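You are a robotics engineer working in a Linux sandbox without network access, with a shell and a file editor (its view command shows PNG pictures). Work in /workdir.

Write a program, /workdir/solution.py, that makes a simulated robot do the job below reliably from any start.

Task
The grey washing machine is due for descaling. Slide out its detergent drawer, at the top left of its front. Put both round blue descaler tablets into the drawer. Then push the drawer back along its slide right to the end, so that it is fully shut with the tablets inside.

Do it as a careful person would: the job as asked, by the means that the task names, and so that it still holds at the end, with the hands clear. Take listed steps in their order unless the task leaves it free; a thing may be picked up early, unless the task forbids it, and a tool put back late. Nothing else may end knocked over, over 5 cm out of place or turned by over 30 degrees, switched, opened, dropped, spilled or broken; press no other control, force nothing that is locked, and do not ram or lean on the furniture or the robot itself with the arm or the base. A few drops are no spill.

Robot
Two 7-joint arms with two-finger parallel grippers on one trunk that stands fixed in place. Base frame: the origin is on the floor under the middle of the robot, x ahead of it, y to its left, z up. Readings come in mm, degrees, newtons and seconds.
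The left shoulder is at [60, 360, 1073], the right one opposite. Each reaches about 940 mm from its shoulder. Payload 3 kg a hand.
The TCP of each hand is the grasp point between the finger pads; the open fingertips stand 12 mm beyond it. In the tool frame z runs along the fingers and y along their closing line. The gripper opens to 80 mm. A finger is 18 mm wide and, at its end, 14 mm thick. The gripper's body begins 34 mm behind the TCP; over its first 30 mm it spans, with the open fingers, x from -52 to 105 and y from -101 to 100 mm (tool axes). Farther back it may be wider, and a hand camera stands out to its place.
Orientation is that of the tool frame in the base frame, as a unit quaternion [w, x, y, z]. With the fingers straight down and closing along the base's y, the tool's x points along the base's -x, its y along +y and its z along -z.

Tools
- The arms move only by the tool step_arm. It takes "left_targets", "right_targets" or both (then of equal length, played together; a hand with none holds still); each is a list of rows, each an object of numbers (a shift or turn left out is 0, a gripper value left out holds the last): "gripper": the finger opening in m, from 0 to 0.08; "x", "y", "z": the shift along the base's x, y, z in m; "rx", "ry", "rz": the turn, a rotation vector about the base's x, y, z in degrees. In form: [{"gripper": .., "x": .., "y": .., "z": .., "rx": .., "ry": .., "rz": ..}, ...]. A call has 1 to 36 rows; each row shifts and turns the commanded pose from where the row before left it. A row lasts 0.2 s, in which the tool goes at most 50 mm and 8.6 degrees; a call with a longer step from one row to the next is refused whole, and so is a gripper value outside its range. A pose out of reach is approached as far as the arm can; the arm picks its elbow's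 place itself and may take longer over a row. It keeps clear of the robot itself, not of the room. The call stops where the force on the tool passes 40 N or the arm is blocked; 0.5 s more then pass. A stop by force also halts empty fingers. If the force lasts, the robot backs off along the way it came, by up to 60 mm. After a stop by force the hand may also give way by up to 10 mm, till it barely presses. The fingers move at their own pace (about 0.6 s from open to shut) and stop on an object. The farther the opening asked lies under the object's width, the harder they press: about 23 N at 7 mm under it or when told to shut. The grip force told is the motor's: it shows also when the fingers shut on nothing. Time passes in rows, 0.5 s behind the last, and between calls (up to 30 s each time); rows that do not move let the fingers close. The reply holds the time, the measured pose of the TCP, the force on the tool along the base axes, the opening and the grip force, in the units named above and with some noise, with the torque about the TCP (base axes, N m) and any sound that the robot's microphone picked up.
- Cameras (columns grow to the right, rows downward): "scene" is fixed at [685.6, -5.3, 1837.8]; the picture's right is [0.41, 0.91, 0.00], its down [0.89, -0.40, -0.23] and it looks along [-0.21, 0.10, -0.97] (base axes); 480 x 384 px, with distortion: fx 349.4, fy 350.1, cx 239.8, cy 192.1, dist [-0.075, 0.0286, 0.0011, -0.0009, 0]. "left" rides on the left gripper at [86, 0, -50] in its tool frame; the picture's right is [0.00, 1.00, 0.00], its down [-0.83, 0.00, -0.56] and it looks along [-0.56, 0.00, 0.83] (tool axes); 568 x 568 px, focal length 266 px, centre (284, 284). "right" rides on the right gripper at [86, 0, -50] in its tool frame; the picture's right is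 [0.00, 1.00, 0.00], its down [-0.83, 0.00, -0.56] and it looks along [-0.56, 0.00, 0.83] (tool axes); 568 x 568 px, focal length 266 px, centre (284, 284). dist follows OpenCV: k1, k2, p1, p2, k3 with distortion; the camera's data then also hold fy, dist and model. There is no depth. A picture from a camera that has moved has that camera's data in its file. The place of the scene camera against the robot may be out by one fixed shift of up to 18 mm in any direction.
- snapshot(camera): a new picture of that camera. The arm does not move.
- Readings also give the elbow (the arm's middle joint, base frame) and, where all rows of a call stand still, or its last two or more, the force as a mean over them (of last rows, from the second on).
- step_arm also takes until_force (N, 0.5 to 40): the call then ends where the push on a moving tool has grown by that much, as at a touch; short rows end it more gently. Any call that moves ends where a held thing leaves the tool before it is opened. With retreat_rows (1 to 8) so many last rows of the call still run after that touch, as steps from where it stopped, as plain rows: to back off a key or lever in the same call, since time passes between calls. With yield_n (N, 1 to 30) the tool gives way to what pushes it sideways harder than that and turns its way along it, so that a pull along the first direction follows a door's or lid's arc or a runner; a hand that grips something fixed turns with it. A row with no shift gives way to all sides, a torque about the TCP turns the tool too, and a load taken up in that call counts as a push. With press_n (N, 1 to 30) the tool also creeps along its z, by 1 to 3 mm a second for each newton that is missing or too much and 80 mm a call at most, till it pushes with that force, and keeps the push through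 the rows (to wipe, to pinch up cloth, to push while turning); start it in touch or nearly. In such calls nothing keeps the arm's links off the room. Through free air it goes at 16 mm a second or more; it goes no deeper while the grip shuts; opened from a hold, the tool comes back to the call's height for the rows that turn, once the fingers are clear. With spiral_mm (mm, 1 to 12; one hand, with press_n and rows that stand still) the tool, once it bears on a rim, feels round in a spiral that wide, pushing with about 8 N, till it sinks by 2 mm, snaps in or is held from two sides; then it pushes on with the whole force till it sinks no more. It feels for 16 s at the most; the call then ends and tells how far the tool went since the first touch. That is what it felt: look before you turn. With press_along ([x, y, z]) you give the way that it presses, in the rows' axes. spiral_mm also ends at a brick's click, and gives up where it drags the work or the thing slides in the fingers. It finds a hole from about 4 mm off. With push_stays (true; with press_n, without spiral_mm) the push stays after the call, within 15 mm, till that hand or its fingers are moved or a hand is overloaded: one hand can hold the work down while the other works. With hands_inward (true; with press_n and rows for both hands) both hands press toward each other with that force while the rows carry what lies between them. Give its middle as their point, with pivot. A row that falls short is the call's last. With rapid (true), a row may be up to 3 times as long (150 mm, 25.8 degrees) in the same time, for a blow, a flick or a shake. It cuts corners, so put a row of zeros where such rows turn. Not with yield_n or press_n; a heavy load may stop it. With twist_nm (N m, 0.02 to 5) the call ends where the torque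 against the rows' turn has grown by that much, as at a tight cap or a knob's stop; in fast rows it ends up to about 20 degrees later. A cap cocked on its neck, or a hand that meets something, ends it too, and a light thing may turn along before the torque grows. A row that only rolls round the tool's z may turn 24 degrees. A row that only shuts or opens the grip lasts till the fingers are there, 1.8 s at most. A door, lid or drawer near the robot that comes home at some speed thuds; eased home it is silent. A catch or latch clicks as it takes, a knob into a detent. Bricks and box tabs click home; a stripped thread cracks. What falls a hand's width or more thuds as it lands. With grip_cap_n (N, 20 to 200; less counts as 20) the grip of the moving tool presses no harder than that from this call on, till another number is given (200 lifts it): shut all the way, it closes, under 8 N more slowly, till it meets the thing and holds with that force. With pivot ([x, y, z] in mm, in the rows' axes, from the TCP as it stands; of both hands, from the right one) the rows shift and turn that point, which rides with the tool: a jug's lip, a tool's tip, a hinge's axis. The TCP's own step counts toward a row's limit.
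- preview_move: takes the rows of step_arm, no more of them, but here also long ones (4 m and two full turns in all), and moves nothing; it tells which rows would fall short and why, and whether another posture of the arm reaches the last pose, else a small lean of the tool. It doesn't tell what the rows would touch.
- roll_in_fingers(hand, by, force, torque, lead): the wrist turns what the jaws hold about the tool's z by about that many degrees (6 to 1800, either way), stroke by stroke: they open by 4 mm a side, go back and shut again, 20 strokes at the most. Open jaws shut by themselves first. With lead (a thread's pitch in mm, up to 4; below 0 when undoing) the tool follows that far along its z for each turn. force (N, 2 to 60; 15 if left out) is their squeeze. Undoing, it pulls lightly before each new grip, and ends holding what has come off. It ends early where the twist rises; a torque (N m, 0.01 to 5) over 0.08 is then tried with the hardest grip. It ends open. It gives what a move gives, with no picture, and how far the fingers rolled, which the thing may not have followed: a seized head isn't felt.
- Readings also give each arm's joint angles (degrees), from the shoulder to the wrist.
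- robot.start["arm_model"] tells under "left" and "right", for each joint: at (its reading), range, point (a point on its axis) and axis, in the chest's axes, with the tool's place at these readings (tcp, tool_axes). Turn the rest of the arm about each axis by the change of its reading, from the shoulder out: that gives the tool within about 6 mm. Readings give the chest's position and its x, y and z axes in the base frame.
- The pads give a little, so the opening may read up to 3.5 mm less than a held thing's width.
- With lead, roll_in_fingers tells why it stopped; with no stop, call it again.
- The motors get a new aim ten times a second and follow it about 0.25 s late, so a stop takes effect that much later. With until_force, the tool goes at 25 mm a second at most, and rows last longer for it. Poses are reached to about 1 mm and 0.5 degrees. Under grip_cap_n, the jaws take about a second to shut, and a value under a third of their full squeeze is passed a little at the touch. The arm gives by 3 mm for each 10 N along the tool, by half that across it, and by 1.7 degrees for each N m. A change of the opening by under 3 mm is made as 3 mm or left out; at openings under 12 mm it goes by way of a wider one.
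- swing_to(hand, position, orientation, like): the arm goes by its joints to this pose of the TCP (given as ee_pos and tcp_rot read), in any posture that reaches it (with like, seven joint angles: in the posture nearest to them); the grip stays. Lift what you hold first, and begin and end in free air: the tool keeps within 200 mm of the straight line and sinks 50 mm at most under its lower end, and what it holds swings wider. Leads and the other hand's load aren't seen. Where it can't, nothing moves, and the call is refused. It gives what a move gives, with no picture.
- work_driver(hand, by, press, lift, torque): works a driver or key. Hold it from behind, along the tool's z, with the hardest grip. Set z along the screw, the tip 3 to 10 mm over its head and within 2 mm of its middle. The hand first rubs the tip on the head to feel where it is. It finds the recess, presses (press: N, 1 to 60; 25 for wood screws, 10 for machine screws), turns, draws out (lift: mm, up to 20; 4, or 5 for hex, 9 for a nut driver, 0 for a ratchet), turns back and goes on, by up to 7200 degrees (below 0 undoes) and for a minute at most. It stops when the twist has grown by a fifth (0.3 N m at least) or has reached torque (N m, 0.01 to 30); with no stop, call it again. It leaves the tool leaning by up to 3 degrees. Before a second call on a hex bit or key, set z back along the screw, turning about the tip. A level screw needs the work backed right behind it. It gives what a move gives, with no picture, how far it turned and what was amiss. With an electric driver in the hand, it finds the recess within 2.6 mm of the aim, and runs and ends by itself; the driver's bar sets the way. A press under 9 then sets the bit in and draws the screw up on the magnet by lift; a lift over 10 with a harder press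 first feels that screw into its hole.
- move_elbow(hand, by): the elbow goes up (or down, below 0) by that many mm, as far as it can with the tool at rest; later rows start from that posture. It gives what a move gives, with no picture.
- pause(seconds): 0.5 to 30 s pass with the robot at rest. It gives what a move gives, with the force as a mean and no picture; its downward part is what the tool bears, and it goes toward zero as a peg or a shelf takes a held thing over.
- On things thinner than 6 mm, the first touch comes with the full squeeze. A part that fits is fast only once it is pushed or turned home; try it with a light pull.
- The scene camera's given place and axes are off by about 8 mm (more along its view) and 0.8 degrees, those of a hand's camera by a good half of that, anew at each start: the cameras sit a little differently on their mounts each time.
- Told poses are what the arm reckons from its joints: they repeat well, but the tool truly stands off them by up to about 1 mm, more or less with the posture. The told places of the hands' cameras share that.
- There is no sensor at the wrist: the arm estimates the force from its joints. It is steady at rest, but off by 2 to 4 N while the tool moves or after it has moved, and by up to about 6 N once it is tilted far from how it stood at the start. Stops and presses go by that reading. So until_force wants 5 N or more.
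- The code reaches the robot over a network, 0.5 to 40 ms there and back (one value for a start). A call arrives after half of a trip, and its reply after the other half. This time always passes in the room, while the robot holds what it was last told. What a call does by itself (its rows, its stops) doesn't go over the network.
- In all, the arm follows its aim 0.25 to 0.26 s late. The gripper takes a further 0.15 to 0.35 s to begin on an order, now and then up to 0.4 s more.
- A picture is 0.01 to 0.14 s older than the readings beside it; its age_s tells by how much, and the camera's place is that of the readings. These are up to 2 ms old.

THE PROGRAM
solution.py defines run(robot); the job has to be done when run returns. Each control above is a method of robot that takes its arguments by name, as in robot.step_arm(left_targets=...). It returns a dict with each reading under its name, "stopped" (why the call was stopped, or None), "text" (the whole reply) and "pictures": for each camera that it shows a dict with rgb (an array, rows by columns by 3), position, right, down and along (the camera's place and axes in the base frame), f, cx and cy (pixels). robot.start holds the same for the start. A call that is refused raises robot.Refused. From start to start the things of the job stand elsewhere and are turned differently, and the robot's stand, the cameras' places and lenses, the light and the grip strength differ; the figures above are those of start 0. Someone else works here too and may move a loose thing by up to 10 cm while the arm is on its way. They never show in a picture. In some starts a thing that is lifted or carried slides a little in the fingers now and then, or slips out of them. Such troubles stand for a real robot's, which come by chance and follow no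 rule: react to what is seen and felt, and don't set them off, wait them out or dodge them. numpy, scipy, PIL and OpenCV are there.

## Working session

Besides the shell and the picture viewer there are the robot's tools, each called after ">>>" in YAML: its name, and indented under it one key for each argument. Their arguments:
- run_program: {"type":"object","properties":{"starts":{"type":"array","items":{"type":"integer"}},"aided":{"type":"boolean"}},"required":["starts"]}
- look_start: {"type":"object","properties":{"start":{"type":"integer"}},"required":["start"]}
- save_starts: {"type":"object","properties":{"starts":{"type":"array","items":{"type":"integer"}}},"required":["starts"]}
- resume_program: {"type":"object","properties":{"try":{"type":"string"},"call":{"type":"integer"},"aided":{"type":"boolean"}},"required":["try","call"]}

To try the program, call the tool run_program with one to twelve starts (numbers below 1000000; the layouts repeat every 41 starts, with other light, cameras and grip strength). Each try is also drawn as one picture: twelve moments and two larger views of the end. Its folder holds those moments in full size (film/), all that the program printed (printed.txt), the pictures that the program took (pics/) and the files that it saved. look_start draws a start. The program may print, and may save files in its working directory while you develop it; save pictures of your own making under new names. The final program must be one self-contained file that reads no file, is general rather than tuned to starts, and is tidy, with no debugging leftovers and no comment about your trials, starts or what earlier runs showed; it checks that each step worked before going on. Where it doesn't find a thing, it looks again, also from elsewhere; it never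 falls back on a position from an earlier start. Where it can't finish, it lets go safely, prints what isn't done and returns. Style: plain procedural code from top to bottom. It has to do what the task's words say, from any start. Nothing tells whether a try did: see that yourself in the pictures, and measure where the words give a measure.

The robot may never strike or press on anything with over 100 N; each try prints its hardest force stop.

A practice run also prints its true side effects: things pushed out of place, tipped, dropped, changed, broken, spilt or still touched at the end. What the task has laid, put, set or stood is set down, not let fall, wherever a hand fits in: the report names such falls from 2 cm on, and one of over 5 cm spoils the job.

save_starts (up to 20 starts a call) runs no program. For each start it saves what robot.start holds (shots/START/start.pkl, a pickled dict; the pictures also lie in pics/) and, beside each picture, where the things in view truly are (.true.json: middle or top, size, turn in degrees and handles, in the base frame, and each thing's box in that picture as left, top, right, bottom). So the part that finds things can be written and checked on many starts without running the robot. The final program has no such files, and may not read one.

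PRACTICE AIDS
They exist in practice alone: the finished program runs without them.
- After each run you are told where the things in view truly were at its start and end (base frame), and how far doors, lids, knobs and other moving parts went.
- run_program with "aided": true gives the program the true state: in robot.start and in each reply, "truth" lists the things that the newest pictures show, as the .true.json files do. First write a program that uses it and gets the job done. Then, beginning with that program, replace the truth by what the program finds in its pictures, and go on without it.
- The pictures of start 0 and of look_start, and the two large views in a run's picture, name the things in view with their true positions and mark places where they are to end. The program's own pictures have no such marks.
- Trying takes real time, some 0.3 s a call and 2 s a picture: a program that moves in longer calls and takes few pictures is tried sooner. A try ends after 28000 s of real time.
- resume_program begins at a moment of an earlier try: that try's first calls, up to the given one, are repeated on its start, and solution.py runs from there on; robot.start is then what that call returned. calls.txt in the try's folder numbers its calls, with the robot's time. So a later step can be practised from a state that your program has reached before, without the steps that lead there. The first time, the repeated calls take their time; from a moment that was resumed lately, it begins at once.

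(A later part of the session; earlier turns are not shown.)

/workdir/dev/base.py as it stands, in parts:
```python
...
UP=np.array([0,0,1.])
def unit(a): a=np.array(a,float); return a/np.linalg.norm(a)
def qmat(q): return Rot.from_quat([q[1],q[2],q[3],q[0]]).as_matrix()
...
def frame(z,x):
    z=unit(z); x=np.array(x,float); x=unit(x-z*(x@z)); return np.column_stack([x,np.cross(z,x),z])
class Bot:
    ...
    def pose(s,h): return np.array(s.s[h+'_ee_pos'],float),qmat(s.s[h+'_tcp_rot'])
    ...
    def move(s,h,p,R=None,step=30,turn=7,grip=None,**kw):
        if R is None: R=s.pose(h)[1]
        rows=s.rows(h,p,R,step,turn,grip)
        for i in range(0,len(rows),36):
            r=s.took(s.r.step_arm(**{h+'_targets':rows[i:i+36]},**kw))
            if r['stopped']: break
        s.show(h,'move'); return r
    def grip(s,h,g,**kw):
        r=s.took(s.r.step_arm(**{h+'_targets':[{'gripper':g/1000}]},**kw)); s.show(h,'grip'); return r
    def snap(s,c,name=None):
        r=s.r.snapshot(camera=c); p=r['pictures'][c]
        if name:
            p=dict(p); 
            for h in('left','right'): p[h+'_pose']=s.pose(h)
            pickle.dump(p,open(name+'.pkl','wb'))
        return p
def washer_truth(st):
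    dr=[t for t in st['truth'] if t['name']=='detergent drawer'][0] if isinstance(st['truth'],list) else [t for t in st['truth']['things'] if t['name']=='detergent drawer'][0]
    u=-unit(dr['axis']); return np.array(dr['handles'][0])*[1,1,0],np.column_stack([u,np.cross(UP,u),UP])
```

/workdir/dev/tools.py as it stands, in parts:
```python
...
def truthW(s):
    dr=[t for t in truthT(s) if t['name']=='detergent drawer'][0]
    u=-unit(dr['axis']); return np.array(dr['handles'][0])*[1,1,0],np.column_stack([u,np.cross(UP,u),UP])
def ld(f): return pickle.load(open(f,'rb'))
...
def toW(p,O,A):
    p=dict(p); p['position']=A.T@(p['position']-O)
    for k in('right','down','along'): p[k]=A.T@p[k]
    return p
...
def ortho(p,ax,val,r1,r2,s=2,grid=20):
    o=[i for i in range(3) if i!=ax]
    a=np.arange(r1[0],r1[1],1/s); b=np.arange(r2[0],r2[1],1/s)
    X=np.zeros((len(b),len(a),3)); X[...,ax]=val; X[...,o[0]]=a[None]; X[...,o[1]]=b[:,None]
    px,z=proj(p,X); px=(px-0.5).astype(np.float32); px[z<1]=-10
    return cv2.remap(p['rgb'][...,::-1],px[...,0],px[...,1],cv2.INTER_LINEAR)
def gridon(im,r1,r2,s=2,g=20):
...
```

View /workdir/v/a.png

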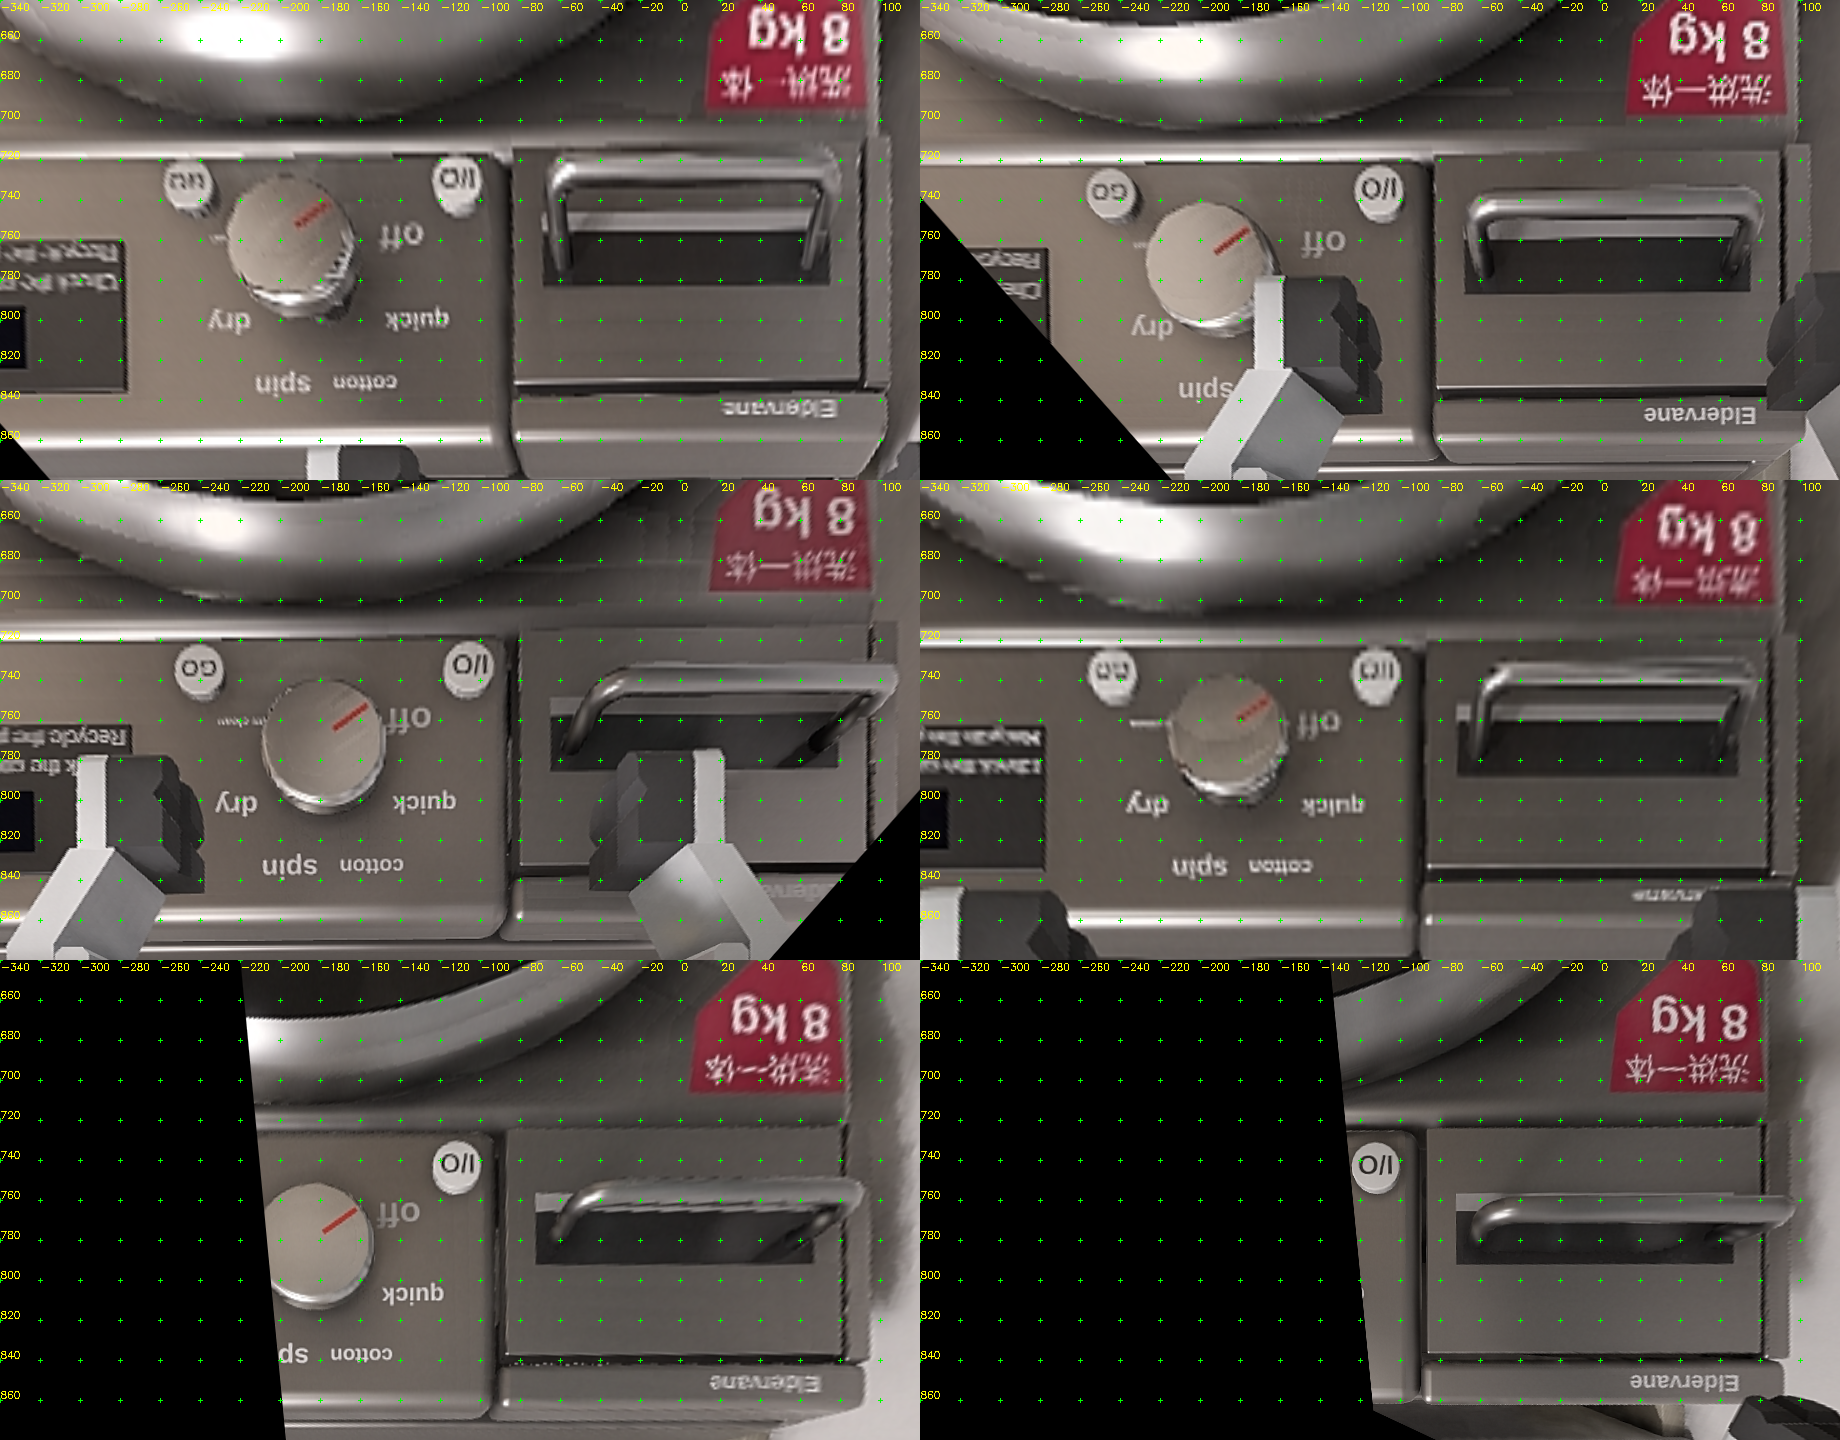

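```bash
cd /workdir; tail -12 runs/006_start5/calls.txt; cat > dev/e3.py <<'E'
def run(robot):
    b=Bot(robot)
    O=np.array([701,47.7,0.]); u=unit([1,-1,0]); A=np.column_stack([u,np.cross(UP,u),UP]); W=lambda *p:O+A@np.array(p,float)
    h='right'; b.show=lambda *a:None
    def here(): return A.T@(b.pose(h)[0]-O)
    def probe(tag,p,R,d,n,step=1.5):
        b.move(h,W(*p),A@R)
        r=b.move(h,W(*(np.array(p)+np.array(d)*n)),A@R,step=step,until_force=6)
        print(tag,here(),'stop' if r['stopped'] else 'free',A.T@r[h+'_contact_force'],(qmat(r[h+'_tcp_rot']).T@r[h+'_torque']*100))
        b.move(h,W(*p),A@R)
    X=frame([0,0,-1],[-1,0,0]); Y=frame([0,0,-1],[0,-1,0]); X2=frame([0,0,-1],[1,0,0])
    b.move(h,W(-50,-30,920),A@Y,grip=0); b.grip(h,0)
    probe('machine top over drawer',(50,-20,890),Y,(0,0,-1),40)
    probe('machine top',(80,-20,890),Y,(0,0,-1),40)
    b.move(h,W(0,-20,890),A@Y)
    probe('machine front y-side',(0,-20,850),Y,(1,0,0),40)
    b.move(h,W(0,-20,890),A@Y)
    probe('front top',(-122,-20,870),Y,(0,0,-1),40)
    b.move(h,W(-85,-20,870),A@Y)
    probe('front inner y-side',(-85,-20,830),Y,(-1,0,0),40)
    b.move(h,W(-40,-20,880),A@Y); b.move(h,W(-40,-20,880),A@X)
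    probe('side wall top',(-40,-68,840),X,(0,0,-1),45)
    b.move(h,W(-40,-20,880),A@X)
    for uu in (-30,-20,-10):
        probe(f'down cam to front u={uu}',(uu,-10,900),X,(0,0,-1),150,step=3)
    b.move(h,W(-50,-20,920),A@X);b.move(h,W(-50,-20,920),A@Y); b.move(h,W(-50,-20,920),A@X2)
    for uu in (-50,-60,-70,-80):
        probe(f'down cam to machine u={uu}',(uu,-10,900),X2,(0,0,-1),150,step=3)
    b.snap('left','c1')
E
cat dev/base.py dev/kin.py dev/e3.py > solution.py
```

```text
25 24.9 s snapshot
26 26.4 s step_arm
27 26.5 s snapshot
28 28.6 s step_arm
29 31.7 s step_arm
30 31.8 s snapshot
31 33.3 s step_arm
32 33.3 s snapshot
33 34.7 s step_arm
34 34.7 s snapshot
35 34.8 s snapshot
36 34.8 s snapshot
```

>>> resume_program:
  try: "runs/006_start5"
  call: 36
  aided: true

```text
start 5: the program ran to its end; ended at 155 s after 54 calls; force stops 2, the hardest at 45 N; side effects: none; picture: runs/007_start5/film.png
truly, at the start (base frame, mm): detergent drawer middle [766.0, -17.0, 763.0], slid to 0.0 (shut 0.0, open 164.0); descaler tablet middle [605.0, -415.0, 966.0], turned 27.0 degrees; descaler tablet middle [547.0, -445.0, 966.0], turned -78.0 degrees; microwave time dial middle [653.0, -310.0, 1108.0], turned to 0.0 degrees (shut 0.0, open 300.0); microwave start button middle [646.0, -329.0, 1048.0], slid to -0.0 (shut 0.0, open 3.0); microwave stop button middle [671.0, -304.0, 1048.0], slid to -0.0 (shut 0.0, open 3.0); microwave door release button middle [656.0, -313.0, 1005.0], slid to -0.0 (shut 0.0, open 10.0); bag clip middle [730.0, -299.0, 1225.0], turned -133.0 degrees; bag clip jaw middle [730.0, -300.0, 1232.0], turned to -0.0 degrees (shut 0.0, open 120.0); air freshener pot middle [569.0, -541.0, 990.0], turned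 -135.0 degrees; pothos plant middle [657.0, -602.0, 1116.0], turned -135.0 degrees; dish rag middle [417.0, -520.0, 843.0], its own corners [[417.0, -474.0, 837.0], [310.0, -520.0, 838.0], [418.0, -620.0, 837.0], [509.0, -534.0, 838.0]], 75% lying open; microwave door middle [822.0, -169.0, 1098.0], turned to 0.0 degrees (shut 0.0, open 88.0); laundry soap bottle middle [476.0, -606.0, 916.0], turned -125.0 degrees; white storage tub middle [850.0, -330.0, 1289.0], turned -137.0 degrees; tub lid middle [956.0, -133.0, 1226.0], turned -132.0 degrees
truly, at the end (base frame, mm): detergent drawer middle [650.0, 99.0, 763.0], slid to 164.0 (shut 0.0, open 164.0); descaler tablet middle [605.0, -415.0, 966.0], turned 27.0 degrees; inside of the detergent drawer top [692.0, 58.0, 731.0], turned -135.0 degrees; descaler tablet middle [547.0, -445.0, 966.0], turned -78.0 degrees; washing machine power button middle [647.0, -53.0, 742.0], slid to -0.0 (shut 0.0, open 3.0); washing machine programme dial middle [588.0, -90.0, 792.0], turned to 0.0 degrees (shut 0.0, open 250.0); washing machine start button middle [555.0, -144.0, 742.0], slid to -0.0 (shut 0.0, open 3.0); microwave door middle [822.0, -169.0, 1098.0], turned to 0.0 degrees (shut 0.0, open 88.0); washroom door middle [455.0, 544.0, 998.0], turned to 0.0 degrees (shut 0.0, open 88.0); microwave door release button middle [656.0, -313.0, 1005.0], slid to -0.0 (shut 0.0, open 10.0)
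truly, parts that move: detergent drawer slides from 0 (shut) to 164 (open) mm: 0 at the start, 0 to 164 on the way, 164 at the end; microwave time dial turns from 0 (shut) to 300 (open) degrees: 0 at the start, 0 to 0 on the way, 0 at the end; microwave start button slides from 0 (shut) to 3 (open) mm: -0 at the start, -0 to -0 on the way, -0 at the end; microwave stop button slides from 0 (shut) to 3 (open) mm: -0 at the start, -0 to -0 on the way, -0 at the end; microwave door release button slides from 0 (shut) to 10 (open) mm: -0 at the start, -0 to -0 on the way, -0 at the end; bag clip jaw turns from 0 (shut) to 120 (open) degrees: -0 at the start, -0 to -0 on the way, -0 at the end; microwave door turns from 0 (shut) to 88 (open) degrees: 0 at the start, 0 to 0 on the way, 0 at the end; washing machine programme dial turns from 0 (shut) to 250 (open) degrees: 0 at the start, 0 to 0 on the way, 0 at the end
machine top over drawer [ 50.3 -19.9 875.4] stop [-1.2 -1.3  3. ] [ 19.8 -24.1  -3.9]
machine top [ 58.7 -17.7 888.2] stop [-3.5  0.1  0.6] [ 28.1 -10.5  -7. ]
machine front y-side [ 14.8 -19.6 850.4] stop [-2.5 -1.   0.1] [17.1 -5.6 -9.9]
front top [-122.1  -19.4  848.5] stop [-1.7 -1.   1.6] [ 35.5 -32.5 -14.7]
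front inner y-side [-100.6  -19.4  830.9] stop [ 2.4 -2.  -0.1] [  4.3 -43.8   1.2]
side wall top [-40.1 -67.1 803.9] stop [-1.1 -0.8  1.9] [-17.   -4.3 -12. ]
down cam to front u=-30 [-29.7  -9.2 786.4] stop [ 0.2 -1.3  1.6] [-22.6  21.2 -23.1]
down cam to front u=-20 [-20.6  -8.7 786.7] stop [-0.6 -1.6  0.4] [-29.  -12.   -0.1]
down cam to front u=-10 [-10.   -9.9 817.8] stop [-0.4 -0.4  2.5] [ -7.2  -2.8 -19. ]
down cam to machine u=-50 [-49.9  -9.9 813.7] stop [-2.8  0.6  1.7] [  1.5  24.1 -23.9]
down cam to machine u=-60 [-59.7  -9.9 813.7] stop [-0.7  0.6  1.4] [ 14.9   4.9 -26. ]
down cam to machine u=-70 [-71.1  -9.4 799.3] stop [-2.9  0.1  2.3] [ 12.9  39.5 -21.1]
down cam to machine u=-80 [-79.3  -9.2 790.4] stop [ 0.5 -0.4  0.9] [  8.4  -0.1 -24. ]
```

```bash
cd /workdir; cat > dev/t3.py <<'E'
exec(open('dev/tools.py').read())
pics=[]
for s in range(41):
    st=ld(f'shots/{s}/start.pkl'); O,A=truthW(s)
    for c in('left','right','scene'):
        p=toW(st['pictures'][c],O,A)
        if c!='scene':
            p['rgb']=np.maximum(p['rgb'],1); p['rgb'][350:]=0
        pics.append((c,p))
def med(ax,val,r1,r2,s,cams):
    S=np.array([ortho(p,ax,val,r1,r2,s) for c,p in pics if c in cams]).astype(np.float32)
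    S[S.sum(-1)<4]=np.nan
    import warnings; warnings.simplefilter('ignore')
    return np.nan_to_num(np.nanmedian(S,0)).astype(np.uint8)
r1,r2=(-50,550),(-720,260)
ims=[gridon(np.clip(med(2,z,r1,r2,1,cams)*1.3,0,255).astype(np.uint8),r1,r2,1,50) for z,cams in((960,('right','left')),(862,('left','right','scene')),(1222,('scene',)))]
cv2.imwrite('v/a.png',np.hstack(ims))
E
python3 dev/t3.py
```

```text
bash:  1723 Killed                     python3 dev/t3.py
```

View /workdir/v/a.png

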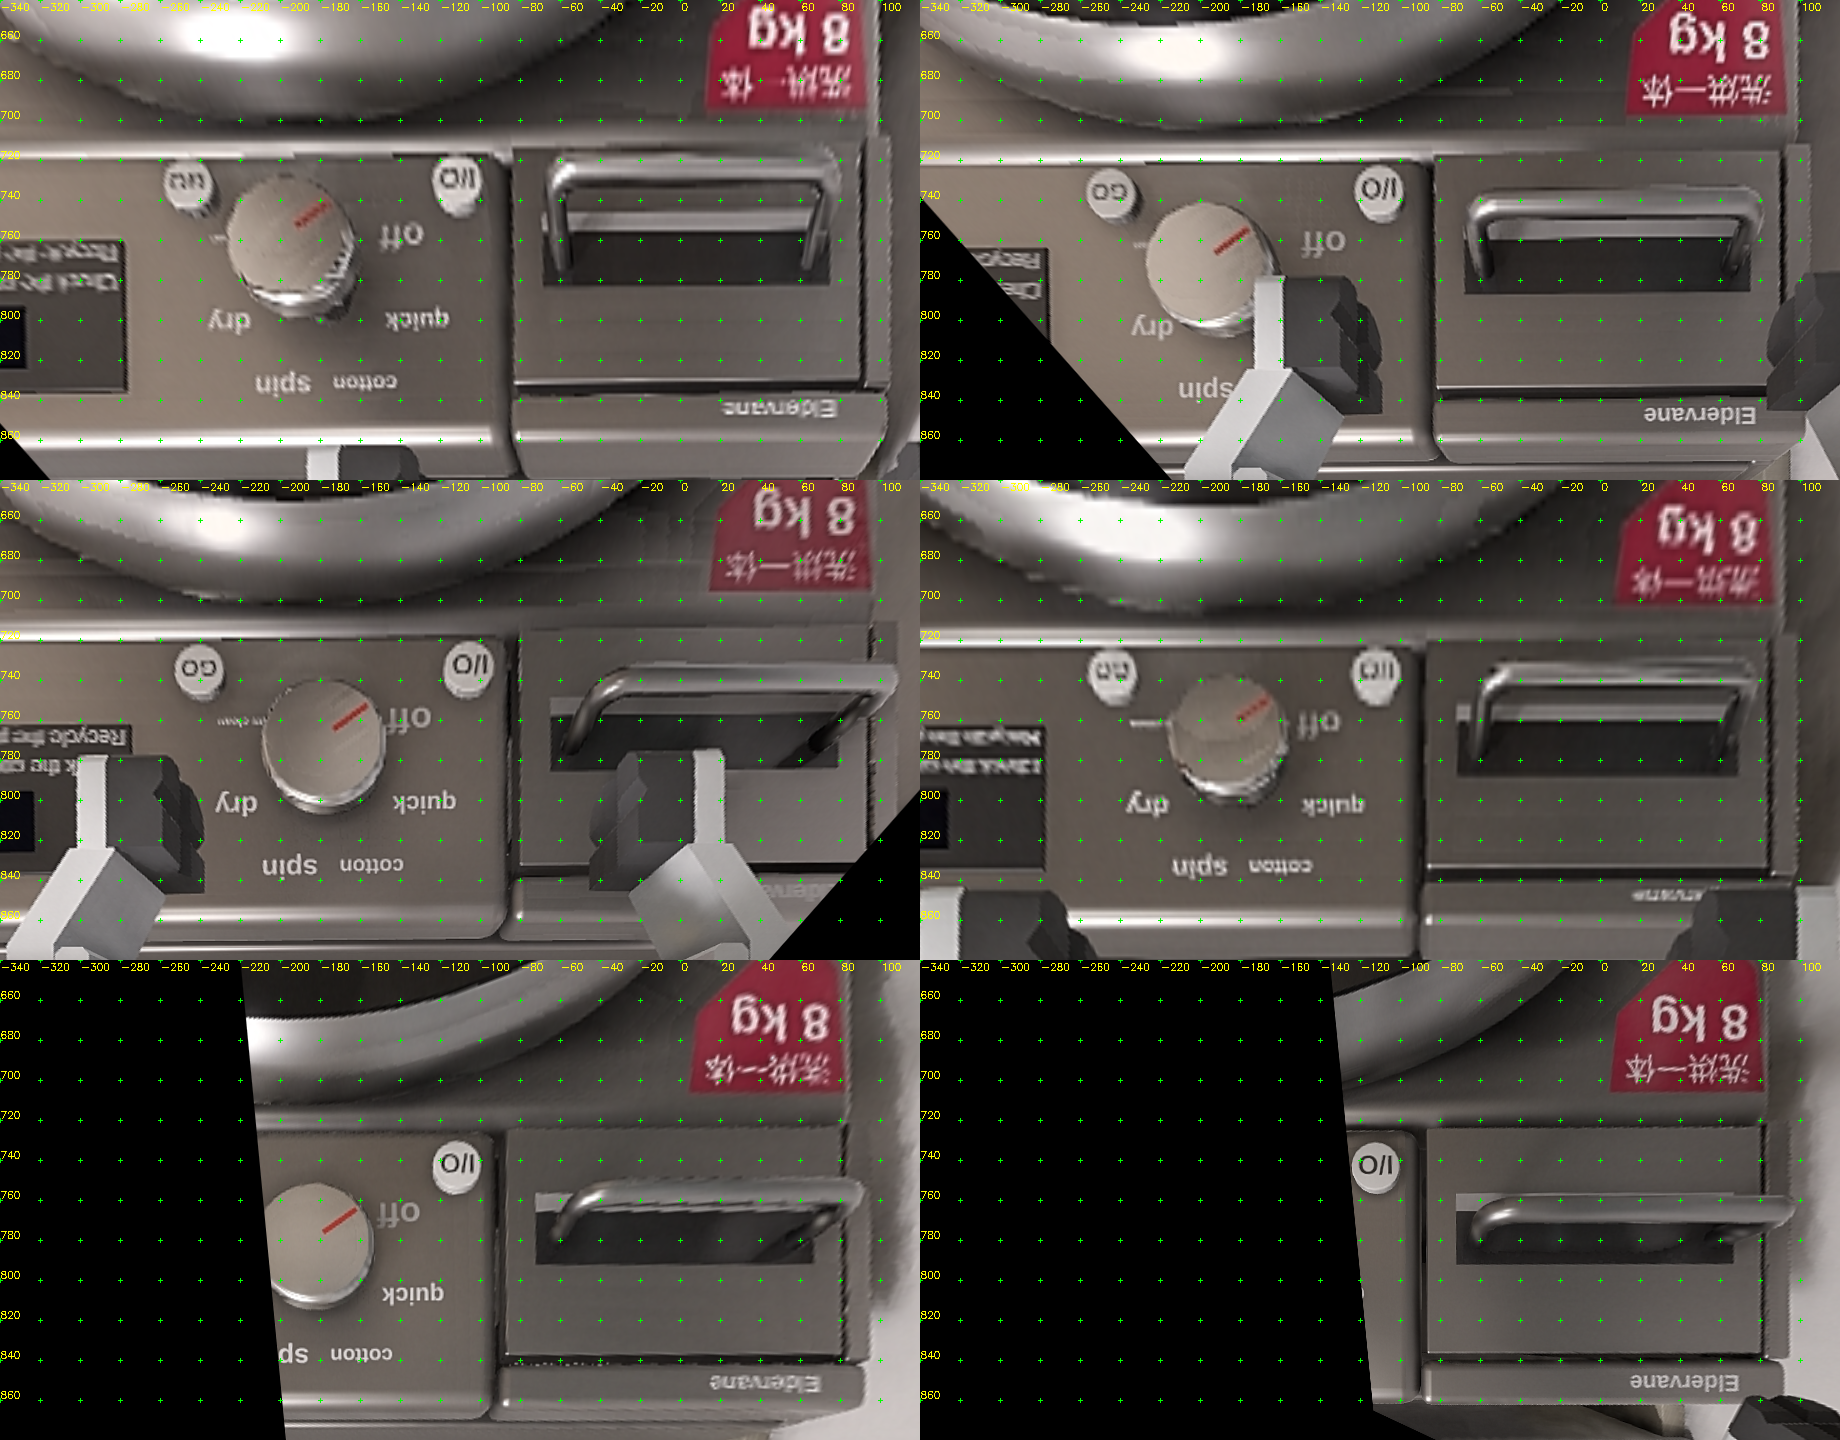

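```bash
cd /workdir; cat > dev/t3.py <<'E'
exec(open('dev/tools.py').read())
pics=[]
for s in range(41):
    st=ld(f'shots/{s}/start.pkl'); O,A=truthW(s)
    for c in('left','right','scene'):
        p=toW(st['pictures'][c],O,A); p['rgb']=np.maximum(p['rgb'],1)
        if c!='scene': p['rgb'][350:]=0
        pics.append((c,p))
def med(ax,val,r1,r2,s,cams):
    S=0;N=0
    for c,p in pics:
        if c in cams:
            o=ortho(p,ax,val,r1,r2,s).astype(np.float32); m=cv2.erode((o.sum(-1)>0).astype(np.uint8),np.ones((5,5)))[...,None]; S=S+o*m; N=N+m.astype(np.float32)
    return S/np.maximum(N,1)
r1,r2=(-50,550),(-720,260)
ims=[gridon(np.clip(med(2,z,r1,r2,1,cams)*1.3,0,255).astype(np.uint8),r1,r2,1,50) for z,cams in((960,('right','left')),(862,('left','right','scene')),(1222,('scene',)))]
cv2.imwrite('v/b.png',np.hstack(ims))
E
python3 dev/t3.py && echo ok
```

```text
ok
```

View /workdir/v/b.png

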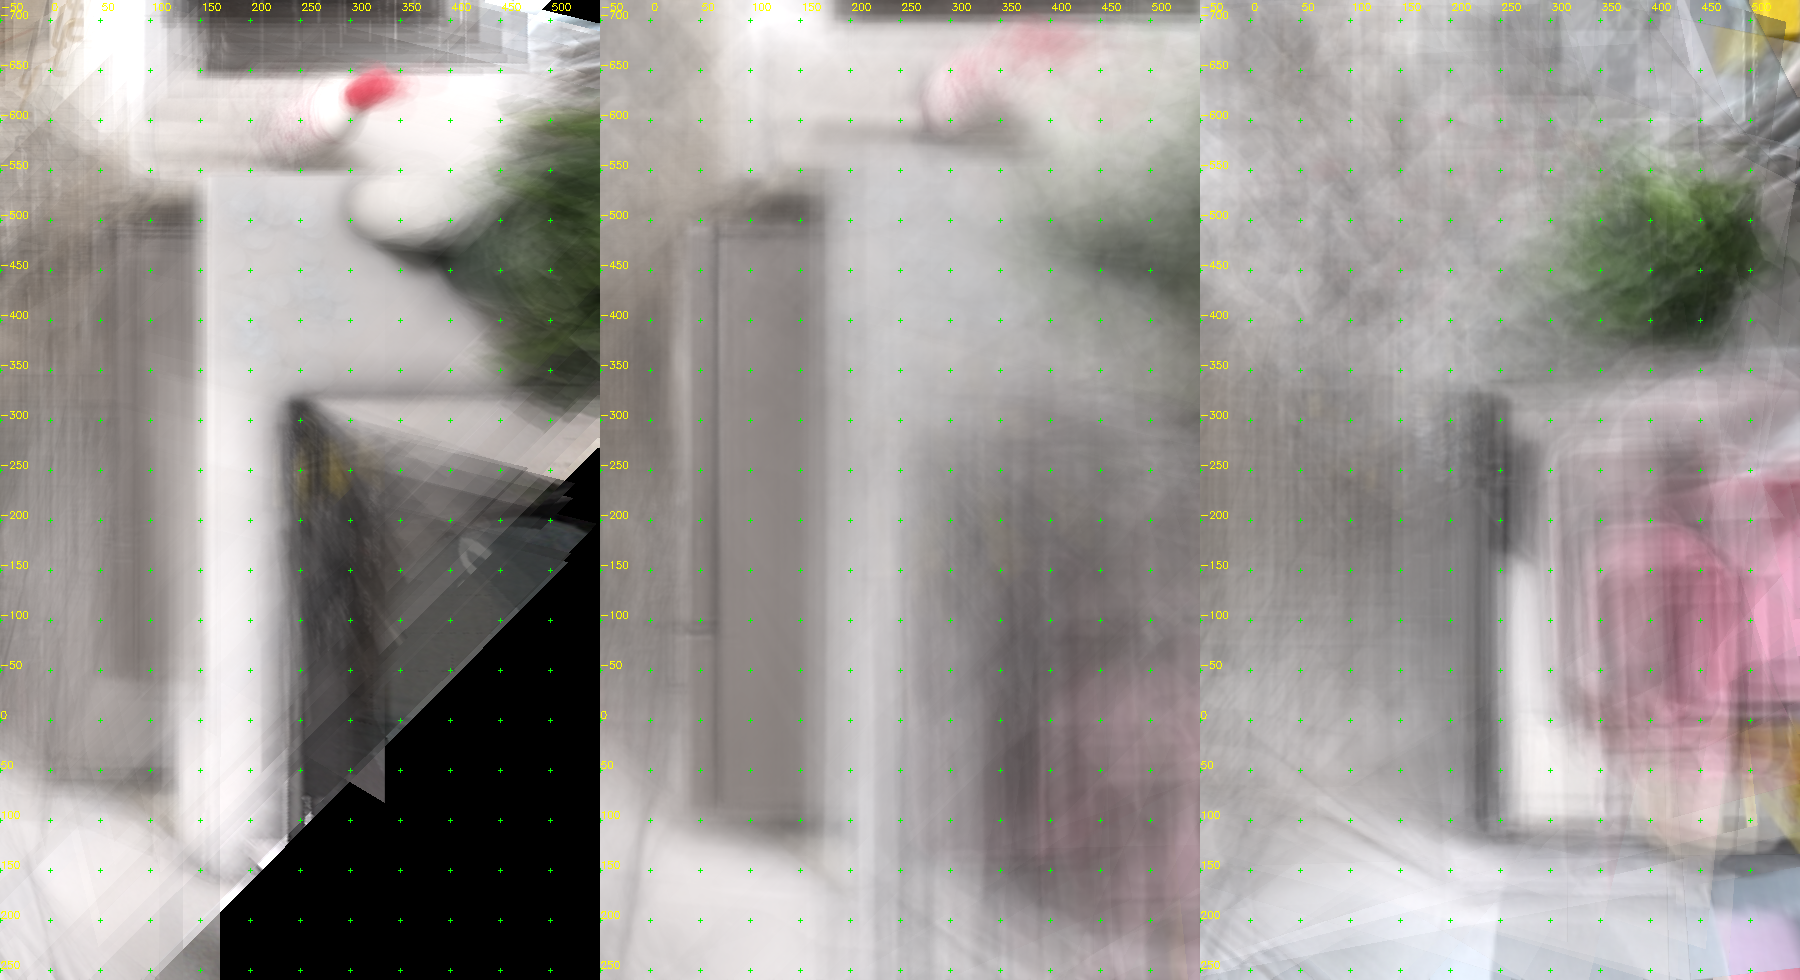

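```bash
cd /workdir; cat >> dev/t3.py <<'E'
r1,r2=(-900,200),(-900,300)
a=gridon(np.clip(med(2,0,r1,r2,.6,('left','right'))*1.3,0,255).astype(np.uint8),r1,r2,.6,100)
pics=[]
for s in range(41):
    p=ld(f'shots/{s}/start.pkl')['pictures']['scene']; p['rgb']=np.maximum(p['rgb'],1); pics.append(('scene',p))
r1,r2=(-400,500),(-600,600)
b=gridon(np.clip(med(2,740,r1,r2,.6,('scene',))*1.3,0,255).astype(np.uint8),r1,r2,.6,100)
cv2.imwrite('v/b.png',np.hstack([a,b]))
E
python3 dev/t3.py && echo ok
cat > dev/e4.py <<'E'
def run(robot):
    b=Bot(robot)
    O,A=washer_truth(robot.start); W=lambda *p:O+A@np.array(p,float)
    show=b.show; b.show=lambda *a:None
    def here(h): return A.T@(b.pose(h)[0]-O)
    def probe(h,tag,p,R,d,n,step=2):
        b.move(h,W(*p),A@R); show(h)
        r=b.move(h,W(*(np.array(p)+np.array(d)*n)),A@R,step=step,until_force=6)
        print(tag,here(h),'stop' if r['stopped'] else 'free',A.T@r[h+'_contact_force'])
        b.move(h,W(*p),A@R)
    X=frame([0,0,-1],[-1,0,0]); Y=frame([0,0,-1],[0,-1,0])
    b.move('left',[380,200,1100],X,grip=40)
    b.move('right',[420,-250,1250],X); b.move('right',[420,-250,1250],Y)
    b.move('right',[400,-50,1190],frame([0,.83,-.56],[0,-.56,-.83])); show('right')
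    for i,ang in enumerate((0,45,90,-45,-90)):
        R=Rot.from_euler('z',ang,degrees=True).as_matrix()@X
        if ang==-45: b.move('left',[400,200,1100],X)
        b.move('left',[400,200,1100],R); b.snap('right',f'h{i}')
    b.move('right',[420,-250,1250],Y)
    b.move('left',[400,200,1100],X,grip=0); b.grip('left',0); b.grip('right',0)
    T=frame([0,1,-1],[0,-1,-1])
    b.move('left',W(-50,-50,1100),Y)
    for uu in (50,-50,-100,-150,-200,-250):
        probe('left',f'wall {uu}',(uu,70,1050),T,(0,1,0),140,3)
    b.move('left',W(-100,-50,1100),Y)
    b.move('right',W(100,-450,1100),Y)
    T=frame([0,1,-1],[0,-1,-1])
    probe('right','mw side',(240,-360,1100),T,(0,1,0),50)
    b.move('right',W(100,-450,1100),Y)
    probe('right','shelf edge',(120,-450,950),frame([1,0,-3],[-1,0,0]),(1,0,0),50)
    probe('right','shelf top',(190,-430,1000),X,(0,0,-1),40,1)
E
cat dev/base.py dev/kin.py dev/e4.py > solution.py
```

```text
ok
```

View /workdir/v/b.png

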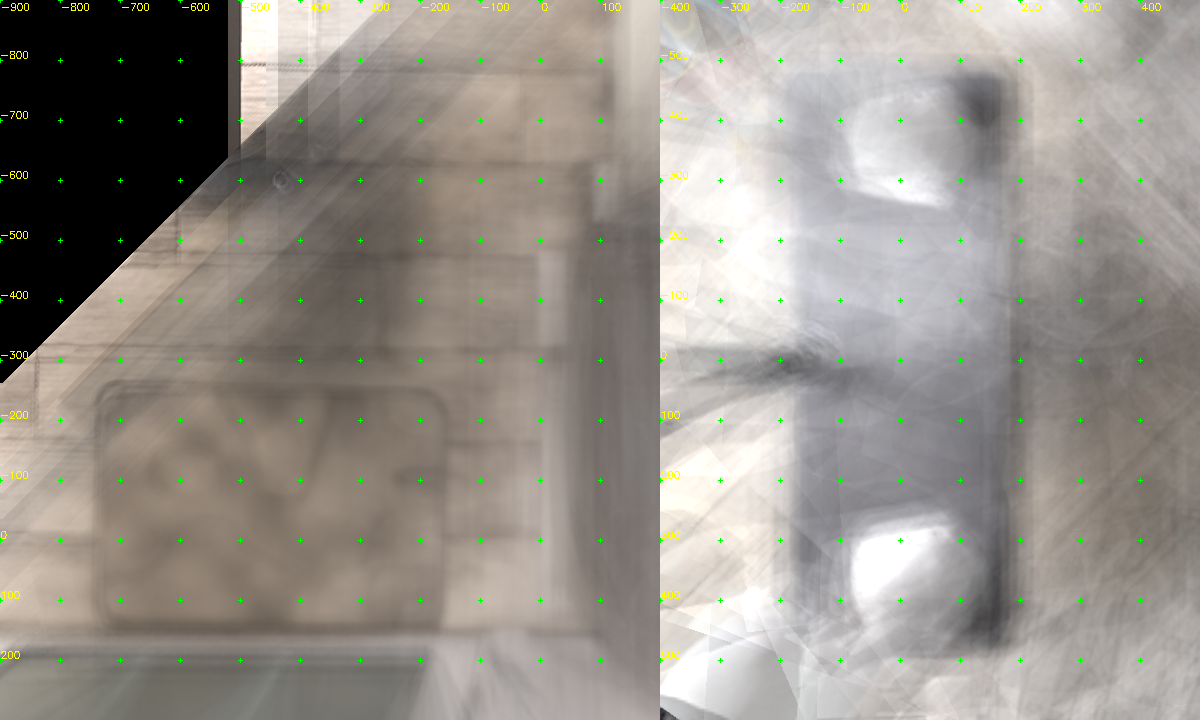

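>>> run_program:
  starts: [0]
  aided: true

```text
start 0: the program ran to its end; ended at 99 s after 50 calls; force stops 1, the hardest at 65 N; side effects: wc door is still touched; picture: runs/008_start0/film.png
truly, at the start (base frame, mm): detergent drawer middle [604.0, 380.0, 763.0], slid to 0.0 (shut 0.0, open 164.0); descaler tablet middle [766.0, -32.0, 966.0], turned 114.0 degrees; descaler tablet middle [731.0, -131.0, 966.0], turned 135.0 degrees; microwave time dial middle [731.0, 92.0, 1108.0], turned to 0.0 degrees (shut 0.0, open 300.0); microwave start button middle [740.0, 74.0, 1048.0], slid to -0.0 (shut 0.0, open 3.0); bag clip jaw middle [778.0, 154.0, 1232.0], turned to -0.0 degrees (shut 0.0, open 120.0); bag clip middle [778.0, 155.0, 1225.0], turned -88.0 degrees; microwave stop button middle [740.0, 110.0, 1048.0], slid to -0.0 (shut 0.0, open 3.0); microwave door release button middle [736.0, 92.0, 1005.0], slid to -0.0 (shut 0.0, open 10.0); air freshener pot middle [835.0, -130.0, 990.0], turned -90.0 degrees; microwave door middle [751.0, 312.0, 1098.0], turned to 0.0 degrees (shut 0.0, open 88.0); white storage tub middle [885.0, 218.0, 1289.0], turned -92.0 degrees; pothos plant middle [940.0, -112.0, 1116.0], turned -90.0 degrees
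truly, at the end (base frame, mm): detergent drawer middle [604.0, 380.0, 763.0], slid to 0.0 (shut 0.0, open 164.0); descaler tablet middle [766.0, -32.0, 966.0], turned 114.0 degrees; descaler tablet middle [731.0, -131.0, 966.0], turned 135.0 degrees; microwave start button middle [740.0, 74.0, 1048.0], slid to -0.0 (shut 0.0, open 3.0); microwave door release button middle [736.0, 92.0, 1005.0], slid to -0.0 (shut 0.0, open 10.0); air freshener pot middle [835.0, -130.0, 990.0], turned -90.0 degrees; microwave time dial middle [731.0, 92.0, 1108.0], turned to 0.0 degrees (shut 0.0, open 300.0); dish rag middle [712.0, -223.0, 843.0], its own corners [[680.0, -190.0, 837.0], [637.0, -299.0, 838.0], [784.0, -293.0, 837.0], [788.0, -168.0, 838.0]], 75% lying open; laundry soap bottle middle [815.0, -242.0, 916.0], turned -81.0 degrees; pothos plant middle [940.0, -112.0, 1116.0], turned -90.0 degrees; washroom door middle [-13.0, 556.0, 998.0], turned to -0.0 degrees (shut 0.0, open 88.0); bag clip middle [778.0, 155.0, 1225.0], turned -88.0 degrees; bag clip jaw middle [778.0, 154.0, 1232.0], turned to -0.0 degrees (shut 0.0, open 120.0); washing machine start button middle [545.0, 140.0, 742.0], slid to -0.0 (shut 0.0, open 3.0); washing machine programme dial middle [530.0, 202.0, 792.0], turned to 0.0 degrees (shut 0.0, open 250.0); microwave door middle [751.0, 312.0, 1098.0], turned to 0.0 degrees (shut 0.0, open 88.0)
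truly, parts that move: detergent drawer slides from 0 (shut) to 164 (open) mm: 0 at the start, 0 to 0 on the way, 0 at the end; microwave time dial turns from 0 (shut) to 300 (open) degrees: 0 at the start, 0 to 0 on the way, 0 at the end; microwave start button slides from 0 (shut) to 3 (open) mm: -0 at the start, -0 to -0 on the way, -0 at the end; bag clip jaw turns from 0 (shut) to 120 (open) degrees: -0 at the start, -0 to -0 on the way, -0 at the end; microwave stop button slides from 0 (shut) to 3 (open) mm: -0 at the start, -0 to -0 on the way, -0 at the end; microwave door release button slides from 0 (shut) to 10 (open) mm: -0 at the start, -0 to -0 on the way, -0 at the end; microwave door turns from 0 (shut) to 88 (open) degrees: 0 at the start, 0 to 0 on the way, 0 at the end; washing machine programme dial turns from 0 (shut) to 250 (open) degrees: 0 at the start, 0 to 0 on the way, 0 at the end
 right t 9.5 p [399.3, -50.5, 1189.6] F [-0.2, -1.1, -1.7] gap 80.2 0.1 q [67.4, -38.8, -30.7, 147.5, 41.2, 36.9, -80.6] stop None
 left t 33.5 p [562.0, 450.6, 1049.7] F [0.0, 1.5, 3.5] gap 0.0 17.9 q [-30.6, -2.8, 33.5, 129.4, -48.8, 65.7, 118.6] stop None
wall 50 [  49.2  145.  1049.8] stop [0.1 0.2 3. ]
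 left t 42.0 p [462.0, 449.3, 1049.7] F [0.1, 1.9, 4.5] gap 0.0 18.2 q [-25.8, -22.4, 28.4, 148.3, -41.0, 59.7, 114.4] stop None
wall -50 [ -49.6  133.  1050.2] stop [0.5 0.9 2.6]
 left t 49.2 p [412.0, 449.8, 1049.2] F [1.0, 1.2, 3.1] gap 0.0 18.3 q [-22.1, -32.6, 25.5, 157.0, -37.6, 59.0, 111.3] stop None
wall -100 [ -99.3  141.  1049.5] stop [0.1 0.2 3.1]
 left t 57.0 p [361.6, 449.5, 1050.0] F [0.9, 2.6, 3.5] gap 0.0 18.3 q [-17.4, -44.3, 22.9, 165.4, -34.2, 60.6, 107.1] stop None
wall -150 [-150.6  143.  1050.7] stop [1.5 0.2 3. ]
 left t 64.9 p [312.4, 450.8, 1049.3] F [0.3, 1.2, 1.8] gap 0.0 17.9 q [-12.4, -57.2, 20.9, 172.9, -30.5, 65.1, 103.3] stop None
wall -200 [-199.5  153.1 1050. ] stop [ 1.  -0.7  3.4]
 left t 73.6 p [283.5, 452.2, 1050.6] F [-0.3, 2.8, 2.8] gap 0.0 18.5 q [15.8, -61.9, -4.1, 174.2, -46.8, 84.7, 116.1] stop stopped in row 2 (left hand): the arm was blocked (forearm on something outside); the commanded pose is now the measured one
wall -250 [-229.9   73.  1050.6] stop [0.5 1.6 3.6]
 right t 81.3 p [751.3, 20.0, 1099.8] F [1.3, 0.0, -0.5] gap 0.0 17.3 q [26.1, 36.8, -7.5, 70.2, 52.1, 64.9, -89.2] stop None
mw side [ 239.5 -342.2 1100.3] stop [-0.6 -0.7  0.2]
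 right t 91.0 p [631.2, -70.1, 950.8] F [0.1, -0.4, -0.1] gap 0.0 17.2 q [58.5, 20.9, -31.2, 118.9, 3.7, 27.1, 27.4] stop None
shelf edge [ 145.5 -450.   951. ] stop [-3.4 -0.8  0.4]
 right t 96.7 p [660.9, -62.7, 971.1] F [-0.7, -1.6, 4.2] gap 0.0 0.1 q [50.3, 26.5, -26.1, 101.6, 10.3, 49.4, 21.0] stop stopped in row 3 (right hand): the force on the tool passed its limit at 65 N (the readings are from after the stop); the commanded pose is now the measured one
shelf top [ 149.2 -442.4  971.2] stop [ 2.1 -0.1  2. ]
```

```bash
cd /workdir; cat > dev/t4.py <<'E'
exec(open('dev/tools.py').read())
ims=[]
for n,ax in(('h0',1),('h2',0),('h4',0)):
    p=ld(f'runs/008_start0/{n}.pkl'); O,A=p['left_pose']; p=toW(p,O,A); print(p['position'])
    r1,r2=(-130,130),(-330,30)
    ims.append(gridon(ortho(p,ax,0,r1,r2,2.4),r1,r2,2.4,20))
cv2.imwrite('v/b.png',np.hstack(ims))
E
python3 dev/t4.py
```

```text
[   2.3 -341.   -48.7]
[339.9   2.6 -47.7]
[-341.6   -0.4  -45. ]
```

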